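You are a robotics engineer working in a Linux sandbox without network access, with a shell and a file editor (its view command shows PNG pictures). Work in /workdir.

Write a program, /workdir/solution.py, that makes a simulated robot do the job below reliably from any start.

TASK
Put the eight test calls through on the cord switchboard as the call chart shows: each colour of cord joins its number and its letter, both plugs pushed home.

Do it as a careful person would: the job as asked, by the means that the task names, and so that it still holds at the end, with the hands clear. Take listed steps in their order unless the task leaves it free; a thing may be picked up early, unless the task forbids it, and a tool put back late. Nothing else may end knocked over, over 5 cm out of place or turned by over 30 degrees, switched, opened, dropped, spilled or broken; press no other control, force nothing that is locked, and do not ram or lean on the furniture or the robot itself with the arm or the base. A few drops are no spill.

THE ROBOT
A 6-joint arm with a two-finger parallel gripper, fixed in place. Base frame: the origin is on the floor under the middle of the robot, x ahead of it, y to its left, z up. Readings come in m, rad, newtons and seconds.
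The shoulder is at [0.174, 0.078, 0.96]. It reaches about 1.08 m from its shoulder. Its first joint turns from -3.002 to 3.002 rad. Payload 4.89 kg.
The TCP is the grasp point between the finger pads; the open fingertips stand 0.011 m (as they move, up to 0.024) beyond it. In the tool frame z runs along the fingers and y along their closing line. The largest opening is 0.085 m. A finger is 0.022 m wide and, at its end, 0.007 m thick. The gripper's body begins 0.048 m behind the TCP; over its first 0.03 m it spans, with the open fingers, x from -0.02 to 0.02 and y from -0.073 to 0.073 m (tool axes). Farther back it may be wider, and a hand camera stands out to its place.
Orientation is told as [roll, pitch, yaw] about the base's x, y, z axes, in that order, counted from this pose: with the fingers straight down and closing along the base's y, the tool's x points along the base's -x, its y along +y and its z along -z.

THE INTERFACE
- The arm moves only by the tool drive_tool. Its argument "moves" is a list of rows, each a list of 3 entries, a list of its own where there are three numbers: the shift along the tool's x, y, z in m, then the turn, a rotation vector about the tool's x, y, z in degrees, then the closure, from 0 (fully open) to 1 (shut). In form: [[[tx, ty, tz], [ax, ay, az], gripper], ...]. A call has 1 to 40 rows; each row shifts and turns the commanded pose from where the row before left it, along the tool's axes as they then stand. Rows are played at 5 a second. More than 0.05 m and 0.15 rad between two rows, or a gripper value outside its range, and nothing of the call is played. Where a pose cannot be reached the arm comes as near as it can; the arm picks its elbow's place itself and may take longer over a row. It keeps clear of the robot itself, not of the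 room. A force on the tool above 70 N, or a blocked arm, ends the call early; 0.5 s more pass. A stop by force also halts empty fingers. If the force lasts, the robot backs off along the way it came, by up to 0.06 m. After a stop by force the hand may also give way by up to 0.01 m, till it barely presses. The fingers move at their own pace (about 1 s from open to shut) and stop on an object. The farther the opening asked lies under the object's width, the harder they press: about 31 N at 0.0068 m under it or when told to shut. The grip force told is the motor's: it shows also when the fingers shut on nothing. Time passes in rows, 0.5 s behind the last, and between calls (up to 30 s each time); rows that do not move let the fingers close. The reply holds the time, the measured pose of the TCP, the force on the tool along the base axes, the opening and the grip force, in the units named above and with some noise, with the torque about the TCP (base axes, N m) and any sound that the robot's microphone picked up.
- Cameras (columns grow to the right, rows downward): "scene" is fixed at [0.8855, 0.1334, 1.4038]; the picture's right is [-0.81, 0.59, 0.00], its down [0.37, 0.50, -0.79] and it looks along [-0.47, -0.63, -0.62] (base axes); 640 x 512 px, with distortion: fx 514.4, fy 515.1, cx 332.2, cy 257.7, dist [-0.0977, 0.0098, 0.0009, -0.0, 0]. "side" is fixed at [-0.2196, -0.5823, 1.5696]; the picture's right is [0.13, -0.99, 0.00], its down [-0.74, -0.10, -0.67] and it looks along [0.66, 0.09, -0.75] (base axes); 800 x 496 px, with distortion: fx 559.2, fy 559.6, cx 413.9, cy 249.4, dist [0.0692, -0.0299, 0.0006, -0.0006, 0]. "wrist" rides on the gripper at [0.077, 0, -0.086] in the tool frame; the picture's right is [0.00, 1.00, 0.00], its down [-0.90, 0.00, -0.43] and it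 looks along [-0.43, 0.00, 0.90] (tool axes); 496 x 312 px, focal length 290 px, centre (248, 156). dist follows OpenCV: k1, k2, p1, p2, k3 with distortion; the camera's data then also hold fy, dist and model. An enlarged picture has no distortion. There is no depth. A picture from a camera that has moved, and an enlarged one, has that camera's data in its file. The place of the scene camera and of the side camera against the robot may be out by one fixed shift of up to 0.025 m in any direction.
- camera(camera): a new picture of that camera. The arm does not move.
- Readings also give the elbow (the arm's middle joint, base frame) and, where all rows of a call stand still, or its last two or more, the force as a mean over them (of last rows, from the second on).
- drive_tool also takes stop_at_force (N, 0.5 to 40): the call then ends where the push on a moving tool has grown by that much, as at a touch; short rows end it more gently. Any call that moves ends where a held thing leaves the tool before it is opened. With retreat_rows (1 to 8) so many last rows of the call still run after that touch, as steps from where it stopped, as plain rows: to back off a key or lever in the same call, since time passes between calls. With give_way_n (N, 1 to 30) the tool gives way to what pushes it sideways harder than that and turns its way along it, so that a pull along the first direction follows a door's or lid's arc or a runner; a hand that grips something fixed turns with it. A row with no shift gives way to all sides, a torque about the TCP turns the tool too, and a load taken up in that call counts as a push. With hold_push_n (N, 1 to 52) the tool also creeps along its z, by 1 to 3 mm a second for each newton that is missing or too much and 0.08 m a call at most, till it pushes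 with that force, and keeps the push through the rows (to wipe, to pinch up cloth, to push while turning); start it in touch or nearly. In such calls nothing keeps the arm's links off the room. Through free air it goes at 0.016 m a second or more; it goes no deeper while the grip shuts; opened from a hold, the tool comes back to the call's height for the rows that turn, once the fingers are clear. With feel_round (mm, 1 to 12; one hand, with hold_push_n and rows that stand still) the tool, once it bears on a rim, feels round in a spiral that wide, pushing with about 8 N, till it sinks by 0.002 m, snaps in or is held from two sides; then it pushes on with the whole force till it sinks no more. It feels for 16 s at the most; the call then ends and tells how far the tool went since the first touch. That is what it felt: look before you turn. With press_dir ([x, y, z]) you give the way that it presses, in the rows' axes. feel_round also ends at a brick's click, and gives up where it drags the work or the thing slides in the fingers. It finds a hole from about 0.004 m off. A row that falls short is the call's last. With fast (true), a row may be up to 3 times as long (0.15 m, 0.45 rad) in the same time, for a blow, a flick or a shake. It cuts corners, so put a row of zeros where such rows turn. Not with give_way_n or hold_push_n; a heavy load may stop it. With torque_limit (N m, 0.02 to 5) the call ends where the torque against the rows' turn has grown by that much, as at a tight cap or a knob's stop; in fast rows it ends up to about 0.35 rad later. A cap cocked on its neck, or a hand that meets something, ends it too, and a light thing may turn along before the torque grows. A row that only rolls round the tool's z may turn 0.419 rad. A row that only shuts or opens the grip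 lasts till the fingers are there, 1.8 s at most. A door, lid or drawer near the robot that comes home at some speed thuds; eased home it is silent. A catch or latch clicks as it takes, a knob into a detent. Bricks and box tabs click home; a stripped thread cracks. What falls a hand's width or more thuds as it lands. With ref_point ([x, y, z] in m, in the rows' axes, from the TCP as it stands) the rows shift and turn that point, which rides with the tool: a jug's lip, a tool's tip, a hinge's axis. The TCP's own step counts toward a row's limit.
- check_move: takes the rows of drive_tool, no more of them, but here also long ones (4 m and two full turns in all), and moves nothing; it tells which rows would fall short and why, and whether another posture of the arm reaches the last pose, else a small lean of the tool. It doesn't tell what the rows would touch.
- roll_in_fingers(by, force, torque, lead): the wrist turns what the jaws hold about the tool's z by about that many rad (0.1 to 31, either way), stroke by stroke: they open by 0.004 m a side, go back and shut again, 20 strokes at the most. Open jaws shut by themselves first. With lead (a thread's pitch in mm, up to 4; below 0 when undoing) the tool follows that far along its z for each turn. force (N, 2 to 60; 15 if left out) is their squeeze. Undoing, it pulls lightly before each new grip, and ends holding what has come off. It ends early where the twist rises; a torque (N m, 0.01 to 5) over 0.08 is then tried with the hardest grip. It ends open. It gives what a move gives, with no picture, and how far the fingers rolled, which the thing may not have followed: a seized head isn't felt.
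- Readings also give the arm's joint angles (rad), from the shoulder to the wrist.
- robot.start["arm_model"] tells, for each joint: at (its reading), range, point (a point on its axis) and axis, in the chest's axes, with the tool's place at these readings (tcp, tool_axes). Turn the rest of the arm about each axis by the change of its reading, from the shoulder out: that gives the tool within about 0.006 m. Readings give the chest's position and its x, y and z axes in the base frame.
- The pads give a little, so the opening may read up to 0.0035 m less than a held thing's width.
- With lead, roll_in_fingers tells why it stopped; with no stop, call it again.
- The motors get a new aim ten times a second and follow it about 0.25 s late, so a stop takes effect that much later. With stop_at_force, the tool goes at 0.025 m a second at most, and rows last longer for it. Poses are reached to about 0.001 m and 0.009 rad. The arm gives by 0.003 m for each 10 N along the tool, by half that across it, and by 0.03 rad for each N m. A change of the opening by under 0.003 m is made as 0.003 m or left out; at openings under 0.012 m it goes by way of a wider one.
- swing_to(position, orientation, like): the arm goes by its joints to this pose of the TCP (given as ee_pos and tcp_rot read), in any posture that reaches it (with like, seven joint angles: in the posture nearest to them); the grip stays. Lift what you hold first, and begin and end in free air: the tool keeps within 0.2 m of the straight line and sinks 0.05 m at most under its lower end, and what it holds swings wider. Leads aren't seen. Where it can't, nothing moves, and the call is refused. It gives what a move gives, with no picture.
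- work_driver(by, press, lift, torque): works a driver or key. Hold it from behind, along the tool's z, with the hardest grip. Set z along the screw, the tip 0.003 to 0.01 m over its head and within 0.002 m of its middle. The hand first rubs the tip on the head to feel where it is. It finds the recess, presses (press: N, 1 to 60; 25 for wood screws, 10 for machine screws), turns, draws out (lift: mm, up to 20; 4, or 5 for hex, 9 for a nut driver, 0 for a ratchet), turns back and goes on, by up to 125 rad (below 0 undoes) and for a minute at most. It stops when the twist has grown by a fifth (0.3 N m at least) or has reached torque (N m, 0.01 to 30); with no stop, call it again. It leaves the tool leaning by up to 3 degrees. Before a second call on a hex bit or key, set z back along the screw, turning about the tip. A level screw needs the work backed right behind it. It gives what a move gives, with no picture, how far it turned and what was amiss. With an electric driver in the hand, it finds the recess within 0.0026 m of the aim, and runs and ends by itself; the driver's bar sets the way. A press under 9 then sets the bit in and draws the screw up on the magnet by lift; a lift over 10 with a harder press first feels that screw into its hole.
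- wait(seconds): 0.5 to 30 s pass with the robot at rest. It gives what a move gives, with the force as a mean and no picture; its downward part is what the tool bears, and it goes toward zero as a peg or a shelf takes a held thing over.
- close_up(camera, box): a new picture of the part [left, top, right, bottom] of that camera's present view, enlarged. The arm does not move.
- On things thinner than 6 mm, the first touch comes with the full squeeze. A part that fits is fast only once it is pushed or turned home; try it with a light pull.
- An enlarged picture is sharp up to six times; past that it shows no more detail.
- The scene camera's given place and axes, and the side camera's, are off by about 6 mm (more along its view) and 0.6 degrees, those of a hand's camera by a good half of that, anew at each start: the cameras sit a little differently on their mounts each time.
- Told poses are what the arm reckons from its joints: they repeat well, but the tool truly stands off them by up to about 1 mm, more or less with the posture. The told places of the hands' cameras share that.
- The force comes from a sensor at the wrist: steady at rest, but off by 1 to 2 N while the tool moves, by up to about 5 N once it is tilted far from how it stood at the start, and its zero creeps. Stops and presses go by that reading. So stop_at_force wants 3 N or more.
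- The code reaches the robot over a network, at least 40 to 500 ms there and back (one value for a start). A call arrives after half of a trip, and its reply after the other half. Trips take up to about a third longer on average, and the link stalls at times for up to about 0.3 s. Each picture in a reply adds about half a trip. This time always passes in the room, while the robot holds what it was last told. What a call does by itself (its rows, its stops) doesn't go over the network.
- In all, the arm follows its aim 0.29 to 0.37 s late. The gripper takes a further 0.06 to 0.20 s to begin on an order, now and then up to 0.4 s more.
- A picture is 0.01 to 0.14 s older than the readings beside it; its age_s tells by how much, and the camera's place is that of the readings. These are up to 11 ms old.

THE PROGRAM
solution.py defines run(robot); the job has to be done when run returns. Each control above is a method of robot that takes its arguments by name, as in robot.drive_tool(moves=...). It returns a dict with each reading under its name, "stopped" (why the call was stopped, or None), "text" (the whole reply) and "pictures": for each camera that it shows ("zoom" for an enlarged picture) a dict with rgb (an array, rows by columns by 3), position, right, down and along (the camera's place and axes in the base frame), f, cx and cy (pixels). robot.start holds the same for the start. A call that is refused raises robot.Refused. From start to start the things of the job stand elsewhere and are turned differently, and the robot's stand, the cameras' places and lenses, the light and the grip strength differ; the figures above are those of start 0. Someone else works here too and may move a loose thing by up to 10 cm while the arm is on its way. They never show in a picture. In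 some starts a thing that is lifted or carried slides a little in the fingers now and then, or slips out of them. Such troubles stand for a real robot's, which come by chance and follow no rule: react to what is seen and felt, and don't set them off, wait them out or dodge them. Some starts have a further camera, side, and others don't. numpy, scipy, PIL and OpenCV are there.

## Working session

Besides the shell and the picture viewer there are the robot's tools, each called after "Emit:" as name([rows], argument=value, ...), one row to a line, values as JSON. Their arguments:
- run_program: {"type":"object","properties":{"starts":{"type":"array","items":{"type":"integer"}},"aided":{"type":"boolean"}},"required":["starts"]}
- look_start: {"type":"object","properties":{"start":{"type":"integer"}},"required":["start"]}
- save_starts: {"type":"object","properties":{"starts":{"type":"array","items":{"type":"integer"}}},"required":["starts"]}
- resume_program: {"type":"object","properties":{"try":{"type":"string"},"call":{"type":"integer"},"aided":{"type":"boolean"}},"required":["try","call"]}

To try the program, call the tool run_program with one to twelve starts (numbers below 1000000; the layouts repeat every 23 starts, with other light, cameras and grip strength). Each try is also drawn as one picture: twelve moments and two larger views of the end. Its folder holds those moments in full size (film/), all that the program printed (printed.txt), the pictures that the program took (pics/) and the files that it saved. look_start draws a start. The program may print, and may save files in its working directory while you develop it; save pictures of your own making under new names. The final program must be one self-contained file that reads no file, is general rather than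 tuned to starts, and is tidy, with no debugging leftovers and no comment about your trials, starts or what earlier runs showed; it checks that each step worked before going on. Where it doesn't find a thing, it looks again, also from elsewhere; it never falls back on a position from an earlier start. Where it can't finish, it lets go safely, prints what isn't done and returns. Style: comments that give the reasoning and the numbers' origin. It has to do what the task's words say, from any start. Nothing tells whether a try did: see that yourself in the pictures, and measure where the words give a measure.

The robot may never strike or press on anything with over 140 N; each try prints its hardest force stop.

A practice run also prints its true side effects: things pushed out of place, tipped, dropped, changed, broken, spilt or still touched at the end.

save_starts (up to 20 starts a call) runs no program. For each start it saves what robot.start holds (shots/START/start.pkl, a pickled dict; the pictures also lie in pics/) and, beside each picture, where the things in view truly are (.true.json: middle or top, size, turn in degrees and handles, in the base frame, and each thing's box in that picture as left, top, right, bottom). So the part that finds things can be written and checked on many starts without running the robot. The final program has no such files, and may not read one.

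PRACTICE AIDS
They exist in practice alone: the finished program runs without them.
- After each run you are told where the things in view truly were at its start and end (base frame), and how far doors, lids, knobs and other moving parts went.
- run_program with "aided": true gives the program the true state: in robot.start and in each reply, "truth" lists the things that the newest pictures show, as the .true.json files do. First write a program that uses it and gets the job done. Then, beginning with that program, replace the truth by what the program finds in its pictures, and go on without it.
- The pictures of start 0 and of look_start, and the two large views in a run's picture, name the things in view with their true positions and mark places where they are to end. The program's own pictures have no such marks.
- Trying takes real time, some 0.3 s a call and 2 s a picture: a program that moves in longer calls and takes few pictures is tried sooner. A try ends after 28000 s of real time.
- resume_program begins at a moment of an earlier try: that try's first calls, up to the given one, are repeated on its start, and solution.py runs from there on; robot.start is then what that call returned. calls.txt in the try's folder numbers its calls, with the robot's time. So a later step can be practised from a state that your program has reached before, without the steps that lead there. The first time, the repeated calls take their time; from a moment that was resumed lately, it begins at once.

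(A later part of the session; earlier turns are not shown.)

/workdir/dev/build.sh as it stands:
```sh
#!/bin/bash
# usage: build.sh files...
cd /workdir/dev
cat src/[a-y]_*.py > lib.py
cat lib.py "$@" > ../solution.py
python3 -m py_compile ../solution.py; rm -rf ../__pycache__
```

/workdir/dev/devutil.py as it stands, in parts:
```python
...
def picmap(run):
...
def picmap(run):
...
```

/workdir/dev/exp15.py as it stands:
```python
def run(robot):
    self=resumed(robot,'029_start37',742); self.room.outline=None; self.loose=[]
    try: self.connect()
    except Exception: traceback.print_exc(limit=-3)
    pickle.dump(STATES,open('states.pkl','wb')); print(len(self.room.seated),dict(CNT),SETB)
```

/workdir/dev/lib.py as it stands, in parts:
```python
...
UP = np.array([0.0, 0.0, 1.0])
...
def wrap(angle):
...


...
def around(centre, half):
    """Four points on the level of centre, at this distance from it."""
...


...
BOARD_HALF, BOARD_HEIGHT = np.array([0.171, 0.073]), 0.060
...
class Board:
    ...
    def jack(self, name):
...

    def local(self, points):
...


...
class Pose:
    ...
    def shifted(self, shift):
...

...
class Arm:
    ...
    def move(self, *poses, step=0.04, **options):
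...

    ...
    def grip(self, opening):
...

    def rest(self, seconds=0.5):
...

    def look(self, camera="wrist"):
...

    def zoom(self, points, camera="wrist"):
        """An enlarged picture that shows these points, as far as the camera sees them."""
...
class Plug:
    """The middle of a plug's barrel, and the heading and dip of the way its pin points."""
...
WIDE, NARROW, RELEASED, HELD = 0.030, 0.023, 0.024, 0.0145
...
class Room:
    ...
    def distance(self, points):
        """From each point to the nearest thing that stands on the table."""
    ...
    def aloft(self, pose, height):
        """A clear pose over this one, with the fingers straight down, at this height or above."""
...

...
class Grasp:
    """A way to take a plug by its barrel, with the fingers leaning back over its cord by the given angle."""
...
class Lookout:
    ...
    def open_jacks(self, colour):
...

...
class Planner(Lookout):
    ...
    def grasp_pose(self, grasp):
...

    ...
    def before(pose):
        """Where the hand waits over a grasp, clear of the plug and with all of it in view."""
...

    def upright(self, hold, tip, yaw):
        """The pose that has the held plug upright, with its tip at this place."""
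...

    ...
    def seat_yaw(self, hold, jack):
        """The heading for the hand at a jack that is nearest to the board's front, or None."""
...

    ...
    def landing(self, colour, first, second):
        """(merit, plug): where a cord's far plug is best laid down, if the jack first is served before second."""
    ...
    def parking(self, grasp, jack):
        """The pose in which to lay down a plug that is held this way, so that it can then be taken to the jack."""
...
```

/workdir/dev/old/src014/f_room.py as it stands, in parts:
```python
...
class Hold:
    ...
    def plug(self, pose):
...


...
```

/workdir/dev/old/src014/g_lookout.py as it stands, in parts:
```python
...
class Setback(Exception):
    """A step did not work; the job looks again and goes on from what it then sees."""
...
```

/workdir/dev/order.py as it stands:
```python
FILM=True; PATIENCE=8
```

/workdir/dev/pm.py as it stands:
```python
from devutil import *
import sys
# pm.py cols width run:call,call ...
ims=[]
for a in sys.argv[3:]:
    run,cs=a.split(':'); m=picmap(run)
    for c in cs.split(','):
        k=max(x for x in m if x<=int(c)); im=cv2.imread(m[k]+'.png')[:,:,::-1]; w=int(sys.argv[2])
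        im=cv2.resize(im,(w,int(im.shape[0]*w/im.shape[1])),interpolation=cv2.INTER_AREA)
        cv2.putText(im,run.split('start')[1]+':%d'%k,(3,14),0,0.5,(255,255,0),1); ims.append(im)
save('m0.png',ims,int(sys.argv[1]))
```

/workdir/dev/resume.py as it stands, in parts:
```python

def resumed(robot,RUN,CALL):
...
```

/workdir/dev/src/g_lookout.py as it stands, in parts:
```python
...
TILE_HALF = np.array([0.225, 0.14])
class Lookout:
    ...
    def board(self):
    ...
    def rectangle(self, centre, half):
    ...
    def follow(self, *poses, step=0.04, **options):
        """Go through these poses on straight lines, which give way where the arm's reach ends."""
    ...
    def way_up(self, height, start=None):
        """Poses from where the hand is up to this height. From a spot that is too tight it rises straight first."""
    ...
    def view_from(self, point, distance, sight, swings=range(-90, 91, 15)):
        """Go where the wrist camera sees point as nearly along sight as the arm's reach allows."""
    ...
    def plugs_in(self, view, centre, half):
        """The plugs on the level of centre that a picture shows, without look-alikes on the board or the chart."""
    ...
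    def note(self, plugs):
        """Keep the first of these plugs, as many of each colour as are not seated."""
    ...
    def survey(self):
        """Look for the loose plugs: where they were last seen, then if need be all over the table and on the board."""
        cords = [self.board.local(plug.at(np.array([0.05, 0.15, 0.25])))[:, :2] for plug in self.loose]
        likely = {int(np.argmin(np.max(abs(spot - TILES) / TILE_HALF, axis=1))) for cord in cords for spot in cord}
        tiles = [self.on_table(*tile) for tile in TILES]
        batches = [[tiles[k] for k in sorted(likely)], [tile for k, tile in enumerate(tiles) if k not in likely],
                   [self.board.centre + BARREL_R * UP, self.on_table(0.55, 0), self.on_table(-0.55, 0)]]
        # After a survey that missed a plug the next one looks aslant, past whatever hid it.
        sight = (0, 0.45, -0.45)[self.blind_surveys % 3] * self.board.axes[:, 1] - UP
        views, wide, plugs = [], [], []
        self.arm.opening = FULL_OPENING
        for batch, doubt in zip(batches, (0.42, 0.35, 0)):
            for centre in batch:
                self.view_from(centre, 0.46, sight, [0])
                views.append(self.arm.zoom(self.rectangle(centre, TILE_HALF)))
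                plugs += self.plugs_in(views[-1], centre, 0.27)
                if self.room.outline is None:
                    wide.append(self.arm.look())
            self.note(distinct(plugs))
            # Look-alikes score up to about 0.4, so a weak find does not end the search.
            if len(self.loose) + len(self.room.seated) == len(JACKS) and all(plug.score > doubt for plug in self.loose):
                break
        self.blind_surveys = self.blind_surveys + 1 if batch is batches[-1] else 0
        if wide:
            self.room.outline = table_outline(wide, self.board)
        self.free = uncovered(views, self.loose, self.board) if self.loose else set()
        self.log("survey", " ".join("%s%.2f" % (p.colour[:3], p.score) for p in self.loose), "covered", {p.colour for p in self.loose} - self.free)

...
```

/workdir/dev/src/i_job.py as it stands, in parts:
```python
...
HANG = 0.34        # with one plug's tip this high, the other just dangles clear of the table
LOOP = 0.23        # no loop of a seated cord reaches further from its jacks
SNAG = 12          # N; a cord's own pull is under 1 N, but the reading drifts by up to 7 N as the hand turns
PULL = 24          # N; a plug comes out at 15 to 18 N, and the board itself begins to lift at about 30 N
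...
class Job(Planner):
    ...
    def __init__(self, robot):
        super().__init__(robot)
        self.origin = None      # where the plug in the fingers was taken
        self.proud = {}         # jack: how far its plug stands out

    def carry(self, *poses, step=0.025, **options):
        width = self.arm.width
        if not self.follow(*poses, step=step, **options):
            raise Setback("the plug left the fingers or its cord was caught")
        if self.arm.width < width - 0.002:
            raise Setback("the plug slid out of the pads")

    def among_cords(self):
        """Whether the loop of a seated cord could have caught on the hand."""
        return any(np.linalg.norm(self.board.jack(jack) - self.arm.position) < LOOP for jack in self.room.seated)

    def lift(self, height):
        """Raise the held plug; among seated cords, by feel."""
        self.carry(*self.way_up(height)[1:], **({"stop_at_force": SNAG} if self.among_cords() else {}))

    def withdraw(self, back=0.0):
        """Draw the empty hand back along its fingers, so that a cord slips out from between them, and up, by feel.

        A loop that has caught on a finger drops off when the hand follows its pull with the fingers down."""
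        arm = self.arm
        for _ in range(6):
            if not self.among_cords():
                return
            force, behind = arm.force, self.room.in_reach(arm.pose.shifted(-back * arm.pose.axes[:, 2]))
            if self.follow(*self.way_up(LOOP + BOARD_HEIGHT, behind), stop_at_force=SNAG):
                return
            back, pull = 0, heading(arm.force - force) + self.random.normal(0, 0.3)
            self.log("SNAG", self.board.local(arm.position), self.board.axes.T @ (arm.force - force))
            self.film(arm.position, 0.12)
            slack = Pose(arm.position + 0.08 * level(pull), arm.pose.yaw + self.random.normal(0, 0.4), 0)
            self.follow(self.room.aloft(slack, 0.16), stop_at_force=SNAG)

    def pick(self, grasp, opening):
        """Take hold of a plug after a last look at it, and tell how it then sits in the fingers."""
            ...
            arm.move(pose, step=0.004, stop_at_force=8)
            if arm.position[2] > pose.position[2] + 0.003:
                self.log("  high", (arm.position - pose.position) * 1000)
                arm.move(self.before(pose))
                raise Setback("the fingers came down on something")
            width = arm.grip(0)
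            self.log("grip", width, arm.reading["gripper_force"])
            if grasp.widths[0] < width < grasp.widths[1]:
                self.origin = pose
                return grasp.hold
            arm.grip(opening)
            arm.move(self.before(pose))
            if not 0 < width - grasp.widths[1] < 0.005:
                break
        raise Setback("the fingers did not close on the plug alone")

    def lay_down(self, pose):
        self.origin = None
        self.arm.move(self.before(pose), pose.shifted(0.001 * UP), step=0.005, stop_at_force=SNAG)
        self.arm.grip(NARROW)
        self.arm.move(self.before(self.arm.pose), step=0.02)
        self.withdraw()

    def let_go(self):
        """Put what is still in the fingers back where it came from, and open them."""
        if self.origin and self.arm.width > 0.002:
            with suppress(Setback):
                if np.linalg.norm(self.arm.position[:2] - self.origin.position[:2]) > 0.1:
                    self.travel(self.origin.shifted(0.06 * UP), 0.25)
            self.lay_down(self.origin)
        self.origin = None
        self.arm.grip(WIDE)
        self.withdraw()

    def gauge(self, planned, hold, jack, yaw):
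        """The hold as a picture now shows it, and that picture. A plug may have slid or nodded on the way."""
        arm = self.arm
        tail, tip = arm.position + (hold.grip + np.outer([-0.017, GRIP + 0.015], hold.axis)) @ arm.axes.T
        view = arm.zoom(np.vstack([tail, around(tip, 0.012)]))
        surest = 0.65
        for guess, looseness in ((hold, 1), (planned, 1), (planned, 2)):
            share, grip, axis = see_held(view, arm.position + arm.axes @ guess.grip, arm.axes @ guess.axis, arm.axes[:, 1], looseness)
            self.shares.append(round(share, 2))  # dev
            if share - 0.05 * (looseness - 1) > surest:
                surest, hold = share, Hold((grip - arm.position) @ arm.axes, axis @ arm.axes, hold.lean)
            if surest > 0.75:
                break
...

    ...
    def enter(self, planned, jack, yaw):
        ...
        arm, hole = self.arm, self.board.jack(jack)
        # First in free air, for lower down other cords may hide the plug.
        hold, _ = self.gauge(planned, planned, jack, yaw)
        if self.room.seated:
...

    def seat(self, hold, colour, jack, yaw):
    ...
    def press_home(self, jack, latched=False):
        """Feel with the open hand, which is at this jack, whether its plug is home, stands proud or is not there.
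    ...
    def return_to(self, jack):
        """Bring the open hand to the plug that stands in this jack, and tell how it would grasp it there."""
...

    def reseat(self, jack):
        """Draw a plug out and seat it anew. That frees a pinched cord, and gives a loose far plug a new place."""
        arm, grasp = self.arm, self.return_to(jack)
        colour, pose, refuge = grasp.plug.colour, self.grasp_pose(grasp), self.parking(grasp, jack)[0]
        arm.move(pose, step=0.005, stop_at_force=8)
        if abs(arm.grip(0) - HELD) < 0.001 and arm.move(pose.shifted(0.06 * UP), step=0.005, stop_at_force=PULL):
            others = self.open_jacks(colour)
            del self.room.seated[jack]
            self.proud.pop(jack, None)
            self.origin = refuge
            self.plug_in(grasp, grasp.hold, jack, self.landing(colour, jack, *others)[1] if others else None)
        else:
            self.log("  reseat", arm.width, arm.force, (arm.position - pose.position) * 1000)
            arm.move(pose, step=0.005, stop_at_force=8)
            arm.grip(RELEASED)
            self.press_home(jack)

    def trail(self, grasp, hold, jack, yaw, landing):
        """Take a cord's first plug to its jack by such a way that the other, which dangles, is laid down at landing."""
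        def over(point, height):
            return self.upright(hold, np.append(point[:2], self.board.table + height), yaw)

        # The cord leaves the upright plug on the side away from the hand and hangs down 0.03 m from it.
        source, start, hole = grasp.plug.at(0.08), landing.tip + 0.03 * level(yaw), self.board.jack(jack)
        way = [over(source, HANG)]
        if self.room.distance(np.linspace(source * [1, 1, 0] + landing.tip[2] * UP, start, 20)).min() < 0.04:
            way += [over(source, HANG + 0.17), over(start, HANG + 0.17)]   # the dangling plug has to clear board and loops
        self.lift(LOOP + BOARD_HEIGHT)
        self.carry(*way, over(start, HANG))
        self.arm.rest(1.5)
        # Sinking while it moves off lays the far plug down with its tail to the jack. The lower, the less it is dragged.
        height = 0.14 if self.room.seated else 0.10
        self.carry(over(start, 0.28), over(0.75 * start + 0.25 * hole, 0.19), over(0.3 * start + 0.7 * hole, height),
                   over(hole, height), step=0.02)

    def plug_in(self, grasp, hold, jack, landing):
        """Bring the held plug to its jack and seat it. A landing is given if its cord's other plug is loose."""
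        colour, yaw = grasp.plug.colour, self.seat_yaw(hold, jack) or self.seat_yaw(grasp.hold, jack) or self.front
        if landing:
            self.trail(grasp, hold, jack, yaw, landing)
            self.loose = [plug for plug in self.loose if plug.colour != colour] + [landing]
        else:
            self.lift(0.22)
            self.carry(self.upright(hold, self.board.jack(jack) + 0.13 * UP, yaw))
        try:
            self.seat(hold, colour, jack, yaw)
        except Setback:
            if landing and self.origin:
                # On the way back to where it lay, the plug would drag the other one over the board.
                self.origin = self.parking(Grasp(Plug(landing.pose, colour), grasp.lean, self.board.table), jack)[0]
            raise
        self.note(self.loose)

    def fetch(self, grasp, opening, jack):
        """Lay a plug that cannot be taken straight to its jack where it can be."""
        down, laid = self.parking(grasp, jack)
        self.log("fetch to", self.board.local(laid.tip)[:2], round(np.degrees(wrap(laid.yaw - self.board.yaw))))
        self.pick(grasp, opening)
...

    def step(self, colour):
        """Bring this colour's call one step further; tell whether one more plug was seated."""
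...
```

```bash
cd /workdir/dev; cut -c1-170 ../runs/032_start37/log.txt | grep -v raise | head -70; python3 -c "
from devutil import *
m=picmap('032_start37'); print([(c,f.split('_')[-1]) for c,f in m.items()][:70])"
```

```text
[744 t1775] furniture 1.00 0.0 chart 1.00
[762 t1803] survey whi0.76 ora0.45 pur0.63 covered {'orange', 'purple', 'white'}
[766 t1812] located white [([0.172, -0.174], -25, 3)]
[766 t1812] REHANG white
[768 t1819] SETBACK white no free place on the table
[773 t1832] furniture 0.99 0.4 chart 1.00
[777 t1837] located white [([0.172, -0.175], -24, 2)]
[777 t1837] REHANG white
[779 t1845] SETBACK white no free place on the table
[784 t1857] furniture 0.99 0.3 chart 0.99
[788 t1862] located white [([0.172, -0.176], -25, 0)]
[788 t1862] REHANG white
[790 t1870] SETBACK white no free place on the table
[795 t1882] furniture 0.99 0.2 chart 0.99
[799 t1888] located white [([0.172, -0.176], -24, 0)]
[799 t1888] REHANG white
[801 t1896] SETBACK white no free place on the table
[806 t1908] furniture 0.99 0.2 chart 0.98
[818 t1934] survey whi0.77 ora0.44 pur0.64 covered {'orange', 'purple', 'white'}
[822 t1942] located orange [([0.17, -0.11], -4, 5)]
[822 t1942] REHANG orange
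   call 827 None  pop [-1.4, 0.3, 0.1] 0.0143
[828 t1965] SETBACK orange the plug left the fingers or its cord was caught
   call 830 stopped in row 30: the force on the tool passed its limit at 70 N (the readings are from a  pop [-1.5, 0.0, 3.6] 0.0143
[834 t1983] SNAG [-0.18, 0.11, 0.15] [5.01, -2.96, -2.9]
[840 t1998] furniture 0.82 127.6 chart 0.68
[844 t2004] located orange []
[860 t2043] SETBACK orange no place to look from
[864 t2052] furniture 0.93 0.3 chart -0.01
[866 t2055] chart 0.55
[866 t2055] located orange []
[882 t2096] SETBACK orange no place to look from
[886 t2104] furniture 0.93 0.5 chart 0.97
[890 t2109] located orange []
[906 t2146] SETBACK orange no place to look from
[910 t2154] furniture 0.93 0.3 chart 0.98
[926 t2192] SETBACK None no place to look from
[930 t2200] furniture 0.93 0.7 chart 0.99
[946 t2239] SETBACK None no place to look from
[950 t2248] furniture 0.93 0.7 chart 1.00
[966 t2286] SETBACK None no place to look from
[970 t2294] furniture 0.93 0.4 chart 0.96
[986 t2331] SETBACK None no place to look from
[990 t2340] furniture 0.93 0.7 chart 0.98
[1006 t2377] SETBACK None no place to look from
[1010 t2385] furniture 0.93 0.4 chart 0.99
[1026 t2422] SETBACK None no place to look from
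[1030 t2430] furniture 0.93 0.4 chart 0.99
[1046 t2471] SETBACK None no place to look from
[1050 t2480] furniture 0.93 0.4 chart 0.97
[1066 t2519] SETBACK None no place to look from
[1070 t2527] furniture 0.93 0.9 chart 0.96
[1086 t2566] SETBACK None no place to look from
[1090 t2574] furniture 0.93 0.7 chart 0.98
[1106 t2614] SETBACK None no place to look from
[1110 t2622] furniture 0.92 0.7 chart 0.95
[1126 t2656] SETBACK None no place to look from
[1130 t2664] furniture 0.92 0.5 chart 0.99
[1146 t2703] SETBACK None no place to look from
[1150 t2711] furniture 0.92 0.6 chart 0.98
[1166 t2752] SETBACK None no place to look from
[1170 t2760] furniture 0.92 0.4 chart 1.00
[1186 t2798] SETBACK None no place to look from
[1190 t2808] furniture 0.92 0.5 chart 0.98
[1206 t2847] SETBACK None no place to look from
[1210 t2856] furniture 0.92 0.8 chart 1.00
[1226 t2895] SETBACK None no place to look from
[1230 t2903] furniture 0.92 0.6 chart 0.96
[1246 t2941] SETBACK None no place to look from
[1250 t2949] furniture 0.91 0.4 chart 0.99
[(744, 'wrist'), (746, 'zoom'), (747, 'wrist'), (749, 'zoom'), (750, 'wrist'), (752, 'zoom'), (753, 'wrist'), (755, 'zoom'), (756, 'wrist'), (758, 'zoom'), (759, 'wrist'), (761, 'zoom'), (762, 'wrist'), (764, 'zoom'), (766, 'zoom'), (769, 'zoom'), (773, 'wrist'), (775, 'zoom'), (777, 'zoom'), (780, 'zoom'), (784, 'wrist'), (786, 'zoom'), (788, 'zoom'), (791, 'zoom'), (795, 'wrist'), (797, 'zoom'), (799, 'zoom'), (802, 'zoom'), (806, 'wrist'), (808, 'zoom'), (810, 'zoom'), (812, 'zoom'), (814, 'zoom'), (816, 'zoom'), (818, 'zoom'), (820, 'zoom'), (822, 'zoom'), (829, 'zoom'), (835, 'zoom'), (840, 'wrist'), (842, 'zoom'), (844, 'zoom'), (846, 'zoom'), (848, 'zoom'), (850, 'zoom'), (852, 'zoom'), (854, 'zoom'), (856, 'zoom'), (858, 'zoom'), (860, 'zoom'),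 (861, 'zoom'), (864, 'wrist'), (866, 'zoom'), (868, 'zoom'), (870, 'zoom'), (872, 'zoom'), (874, 'zoom'), (876, 'zoom'), (878, 'zoom'), (880, 'zoom'), (882, 'zoom'), (883, 'zoom'), (886, 'wrist'), (888, 'zoom'), (890, 'zoom'), (892, 'zoom'), (894, 'zoom'), (896, 'zoom'), (898, 'zoom'), (900, 'zoom')]
```

```bash
cd /workdir/dev; python3 - <<'E'
p='src/i_job.py'; s=open(p).read()
def rep(old,new,n=1):
    global s
    assert old in s,old
    s=s.replace(old,new,n)
def between(a,b): return s[s.index(a):s.index(b)]
rep('''        self.origin = None      # where the plug in the fingers was taken
''','''        self.undo = None        # how to get rid of the plug in the fingers, should its step fail
''')
rep(between('    def carry','    def withdraw'),'''    def among_cords(self):
        """Whether the loop of a seated cord could have caught on the hand."""
        return any(np.linalg.norm(self.board.jack(jack) - self.arm.position) < LOOP for jack in self.room.seated)

    def carry(self, *poses):
        """Move the held plug. Once its cord could catch on a seated one and drag the board, this is done by feel."""
        width = self.arm.width
        if not self.follow(*poses, step=0.02, **({"stop_at_force": SNAG} if self.room.seated else {})):
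            raise Setback("the plug left the fingers or its cord was caught")
        if self.arm.width < width - 0.002:
            raise Setback("the plug slid out of the pads")

    def lift(self, height):
        self.carry(*self.way_up(height)[1:])

''')
rep('''                self.origin = pose
''','''                self.undo = lambda: self.lay_down(pose)
''')
rep(between('    def lay_down','    def gauge'),'''    def lay_down(self, pose):
        """Take the held plug to where the hand has this pose, over the board if that is in the way, and open."""
        arm, start = self.arm, np.append(self.arm.position[:2], pose.position[2])
        height = 0.15 if self.room.distance(np.linspace(start, pose.position, 10)).min() < 0.02 else 0.06
        if np.linalg.norm(start - pose.position) > 0.01 or abs(arm.pose.tilt - pose.tilt) > 0.1:
            self.lift(height)
            self.carry(self.room.aloft(pose, height))
        arm.move(self.before(pose), pose.shifted(0.001 * UP), step=0.005, stop_at_force=SNAG)
        arm.grip(NARROW)
        self.undo = None
        arm.move(self.before(arm.pose), step=0.02)
        self.withdraw()

    def let_go(self):
        """Put away what is still in the fingers, and open them."""
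        if self.undo and self.arm.width > 0.002:
            with suppress(Setback):
                self.undo()
        self.undo = None
        self.arm.grip(WIDE)
        self.withdraw()

''')
rep('''        self.origin = None
        self.room.seated[jack] = colour''','''        self.undo = None
        self.room.seated[jack] = colour''')
rep('''        colour, pose, refuge = grasp.plug.colour, self.grasp_pose(grasp), self.parking(grasp, jack)[0]
''','''        colour, pose = grasp.plug.colour, self.grasp_pose(grasp)
''')
rep('''            self.origin = refuge
''','''            self.undo = lambda: self.seat(grasp.hold, colour, jack, grasp.yaw)
''')
rep('''        self.carry(over(start, 0.28), over(0.75 * start + 0.25 * hole, 0.19), over(0.3 * start + 0.7 * hole, height),
                   over(hole, height), step=0.02)
''','''        self.carry(over(start, 0.28), over(0.75 * start + 0.25 * hole, 0.19), over(0.3 * start + 0.7 * hole, height), over(hole, height))
''')
rep(between('    def plug_in','    def step'),'''    def plug_in(self, grasp, hold, jack, landing):
        """Bring the held plug to its jack and seat it. A landing is given if its cord's other plug is loose."""
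        colour, yaw = grasp.plug.colour, self.seat_yaw(hold, jack) or self.seat_yaw(grasp.hold, jack) or self.front
        if landing:
            self.trail(grasp, hold, jack, yaw, landing)
            self.loose = [plug for plug in self.loose if plug.colour != colour] + [landing]
            # On the way back to where it lay, the plug would now drag the other one over the board.
            self.undo = lambda: self.lay_down(self.parking(Grasp(Plug(landing.pose, colour), grasp.lean, self.board.table), jack)[0])
        else:
            self.lift(0.22)
        self.seat(hold, colour, jack, yaw)
        self.note(self.loose)

    def fetch(self, grasp, opening, jack):
        """Lay a plug that cannot be taken straight to its jack where it can be."""
        pose, laid = self.parking(grasp, jack)
        self.log("fetch to", self.board.local(laid.tip)[:2], round(np.degrees(wrap(laid.yaw - self.board.yaw))))
        self.pick(grasp, opening)
        self.lay_down(pose)
        self.loose = [plug for plug in self.loose if plug is not grasp.plug] + [laid]

''')
rep('''        # First in free air, for lower down other cords may hide the plug.
''','''        # The first look is in free air, for lower down other cords may hide the plug.
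        self.carry(self.upright(planned, hole + (0.08 if self.room.seated else 0.04) * UP, yaw))
''')
open(p,'w').write(s)

p='src/g_lookout.py'; s=open(p).read()
rep('''                self.view_from(centre, 0.46, sight, [0])
                views.append(self.arm.zoom(self.rectangle(centre, TILE_HALF)))
                plugs += self.plugs_in(views[-1], centre, 0.27)
                if self.room.outline is None:
                    wide.append(self.arm.look())
''','''                with suppress(Setback):   # one patch beyond the arm's reach must not end the search
                    self.view_from(centre, 0.46, sight, [0])
                    views.append(self.arm.zoom(self.rectangle(centre, TILE_HALF)))
                    plugs += self.plugs_in(views[-1], centre, 0.27)
                    if self.room.outline is None:
                        wide.append(self.arm.look())
''')
open(p,'w').write(s)
E
sed -n '/def enter/,/def seat/p' src/i_job.py | head -12; git -C /workdir status 2>/dev/null | head -1; diff <(sed -n '/def second_plug/,/def fetch/p' old/src020/i_job.py) /dev/null | head -12
```

```text
    def enter(self, planned, jack, yaw):
        """Get the pin into the jack; return the pose at which its tip is level with the board."""
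        arm, hole = self.arm, self.board.jack(jack)
        # The first look is in free air, for lower down other cords may hide the plug.
        self.carry(self.upright(planned, hole + (0.08 if self.room.seated else 0.04) * UP, yaw))
        hold, _ = self.gauge(planned, planned, jack, yaw)
        if self.room.seated:
            self.shake_off(hold, jack, yaw)
        for ahead, aside, force in TAPS:
            arm.settle(self.upright(hold, hole + 0.015 * UP, yaw))
            if arm.width < HELD - 0.003:
                raise Setback("the plug slid out of the pads")
1,9d0
<     def second_plug(self, grasp, opening, jack):
<         hold = self.pick(grasp, opening)
<         yaw = self.seat_yaw(hold, jack) or self.seat_yaw(grasp.hold, jack)
<         self.lift(0.22)
<         self.carry(self.upright(hold, self.board.jack(jack) + 0.13 * UP, yaw))
<         self.seat(hold, grasp.plug.colour, jack, yaw)
<         self.loose.remove(grasp.plug)
< 
<     def fetch(self, grasp, opening, jack):
```

```bash
cd /workdir/dev; python3 - <<'E'
p='src/i_job.py'; s=open(p).read()
def rep(old,new,n=1):
    global s
    assert old in s,old
    s=s.replace(old,new,n)
def between(a,b): return s[s.index(a):s.index(b)]
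rep('''        # The first look is in free air, for lower down other cords may hide the plug.
        self.carry(self.upright(planned, hole + (0.08 if self.room.seated else 0.04) * UP, yaw))
''','''        # The first look is in free air, for lower down other cords may hide the plug.
''')
rep('''            self.lift(0.22)
        self.seat(''','''            self.lift(0.22)
            self.carry(self.upright(hold, self.board.jack(jack) + 0.13 * UP, yaw))
        self.seat(''')
rep(between('    def reseat','    def trail'),'''    def reseat(self, jack):
        """Draw a plug out and seat it anew. That frees a pinched cord, and gives a loose far plug a new place."""
        arm, grasp = self.arm, self.return_to(jack)
        colour, pose = grasp.plug.colour, self.grasp_pose(grasp)

        def put_back():
            self.carry(pose.shifted(0.11 * UP))
            self.seat(grasp.hold, colour, jack, grasp.yaw)

        arm.move(pose, step=0.005, stop_at_force=8)
        if abs(arm.grip(0) - HELD) < 0.001 and arm.move(pose.shifted(0.06 * UP), step=0.005, stop_at_force=PULL):
            others, self.undo = self.open_jacks(colour), put_back
            del self.room.seated[jack]
            self.proud.pop(jack, None)
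            if others:
                self.plug_in(grasp, grasp.hold, jack, self.landing(colour, jack, *others)[1])
            else:
                put_back()
        else:
            self.log("  reseat", arm.width, arm.force, (arm.position - pose.position) * 1000)
            arm.move(pose, step=0.005, stop_at_force=8)
            arm.grip(RELEASED)
            self.press_home(jack)

''')
rep('''    def carry(self, *poses):
        """Move the held plug. Once its cord could catch on a seated one and drag the board, this is done by feel."""
        width = self.arm.width
        if not self.follow(*poses, step=0.02, **({"stop_at_force": SNAG} if self.room.seated else {})):
''','''    def carry(self, *poses, hanging_free=False):
        """Move the held plug; by feel, if its cord could catch on a seated one and drag the board."""
        width, by_feel = self.arm.width, self.room.seated and not hanging_free
        if not self.follow(*poses, step=0.02, **({"stop_at_force": SNAG} if by_feel else {})):
''')
rep(between('        way = [over(source, HANG)]','        self.arm.rest(1.5)'),'''        self.lift(LOOP + BOARD_HEIGHT)
        self.carry(over(source, HANG))
        # Where the dangling plug passes the board, it has to clear that and the loops on it.
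        passes = self.room.distance(np.linspace(np.append(source[:2], start[2]), start, 20)).min() < 0.04
        self.carry(*[over(source, HANG + 0.17), over(start, HANG + 0.17)] * passes, over(start, HANG), hanging_free=True)
''')
rep('SNAG = 12 ','SNAG = 13 ')
open(p,'w').write(s)
E
sed -i 's/\] \* passes/] * bool(passes)/' src/i_job.py; sed -i 's/print(len(self.room.seated),dict(CNT),SETB)/print(len(self.room.seated),dict(CNT),len(SETB),SETB[:6])/' exp15.py; sed -i 's/742)/412)/; s/self.loose=\[\]/self.survey()/' exp15.py; grep "^\[4[01][0-9] " ../runs/029_start37/log.txt | cut -c1-100; cat exp15.py; ./build.sh order.py dbg.py resume.py exp15.py; sed -n '/def trail/,/def plug_in/p' src/i_job.py
```

```text
[400 t949] push 34.9 22 snap lean 35
[407 t960]   touch 5 [-0.19, 0.27, -0.01] None 0.0084
[412 t975] furniture 0.85 0.6 chart 0.96
[416 t980]   raise 0.88 0.90 z -0.1 dip 3.1
[416 t980] located white [([0.18, -0.181], -23, 0)]
[416 t980] SETBACK white no way to take hold of a white plug
def run(robot):
    self=resumed(robot,'029_start37',412); self.room.outline=None; self.survey()
    try: self.connect()
    except Exception: traceback.print_exc(limit=-3)
    pickle.dump(STATES,open('states.pkl','wb')); print(len(self.room.seated),dict(CNT),len(SETB),SETB[:6])
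    def trail(self, grasp, hold, jack, yaw, landing):
        """Take a cord's first plug to its jack by such a way that the other, which dangles, is laid down at landing."""
        def over(point, height):
            return self.upright(hold, np.append(point[:2], self.board.table + height), yaw)

        # The cord leaves the upright plug on the side away from the hand and hangs down 0.03 m from it.
        source, start, hole = grasp.plug.at(0.08), landing.tip + 0.03 * level(yaw), self.board.jack(jack)
        self.lift(LOOP + BOARD_HEIGHT)
        self.carry(over(source, HANG))
        # Where the dangling plug passes the board, it has to clear that and the loops on it.
        passes = self.room.distance(np.linspace(np.append(source[:2], start[2]), start, 20)).min() < 0.04
        self.carry(*[over(source, HANG + 0.17), over(start, HANG + 0.17)] * bool(passes), over(start, HANG), hanging_free=True)
        self.arm.rest(1.5)
        # Sinking while it moves off lays the far plug down with its tail to the jack. The lower, the less it is dragged.
        height = 0.14 if self.room.seated else 0.10
        self.carry(over(start, 0.28), over(0.75 * start + 0.25 * hole, 0.19), over(0.3 * start + 0.7 * hole, height), over(hole, height))

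    def plug_in(self, grasp, hold, jack, landing):
```

```bash
cd /workdir/dev; sed -i 's/self.survey()/self.loose=[]/' exp15.py; ./build.sh order.py dbg.py resume.py exp15.py
```

```text
(no output)
```

Emit:
resume_program(try="029_start37", call=412, aided=true)

```text
start 37: the program ran to its end; ended at 2966 s after 733 calls; force stops 0; side effects: none; picture: runs/033_start37/film.png
truly, at the start (base frame, m): red patch cord middle [0.229, -0.828, 0.743]; red patch plug middle [0.294, -0.724, 0.747], turned -43.0 degrees; red patch plug middle [0.327, -0.753, 0.747], turned 138.0 degrees; blue patch cord middle [0.792, -0.351, 0.743]; blue patch plug middle [0.703, -0.437, 0.747], turned 145.0 degrees; blue patch plug middle [0.739, -0.463, 0.747], turned 145.0 degrees; yellow patch cord middle [0.352, -0.93, 0.743]; yellow patch plug middle [0.424, -0.829, 0.747], turned 135.0 degrees; yellow patch plug middle [0.454, -0.86, 0.747], turned -46.0 degrees; green patch cord middle [0.704, -0.228, 0.743]; green patch plug middle [0.608, -0.306, 0.747], turned -41.0 degrees; green patch plug middle [0.641, -0.335, 0.747], turned 139.0 degrees; white patch cord middle [0.851, -0.479, 0.743]; white patch plug middle [0.81, -0.596, 0.747], turned -10.0 degrees; white patch plug middle [0.853, -0.603, 0.747], turned 171.0 degrees; orange patch cord middle [0.27, -0.902, 0.743]
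truly, at the end (base frame, m): red patch cord middle [0.641, -0.605, 0.867]; red patch plug middle [0.675, -0.542, 0.807], turned -41.0 degrees; red patch plug middle [0.57, -0.562, 0.807], turned -100.0 degrees; blue patch cord middle [0.683, -0.538, 0.813]; blue patch plug middle [0.62, -0.499, 0.807], turned 90.0 degrees; blue patch plug middle [0.65, -0.574, 0.807], turned 145.0 degrees; yellow patch cord middle [0.586, -0.675, 0.837]; yellow patch plug middle [0.625, -0.605, 0.807], turned -45.0 degrees; yellow patch plug middle [0.496, -0.656, 0.807], turned -129.0 degrees; green patch cord middle [0.642, -0.6, 0.827]; green patch plug middle [0.601, -0.637, 0.807], turned 113.0 degrees; green patch plug middle [0.595, -0.531, 0.807], turned 136.0 degrees; white patch cord middle [0.538, -0.673, 0.831]; white patch plug middle [0.576, -0.668, 0.807], turned 141.0 degrees; white patch plug middle [0.447, -0.719, 0.807], turned -34.0 degrees; orange patch cord middle [0.527, -0.695, 0.862]
16 {'fetch': 6, 'REHANG': 2, 'MISS': 1, 'PRESS': 3, '  SHAKE stopped': 1} 7 ['whi:fingers did not ', 'whi:fingers did not ', 'ora:plug is no longe', 'ora:plug is no longe', 'ora:no loose orange ', 'ora:no loose orange ']
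```

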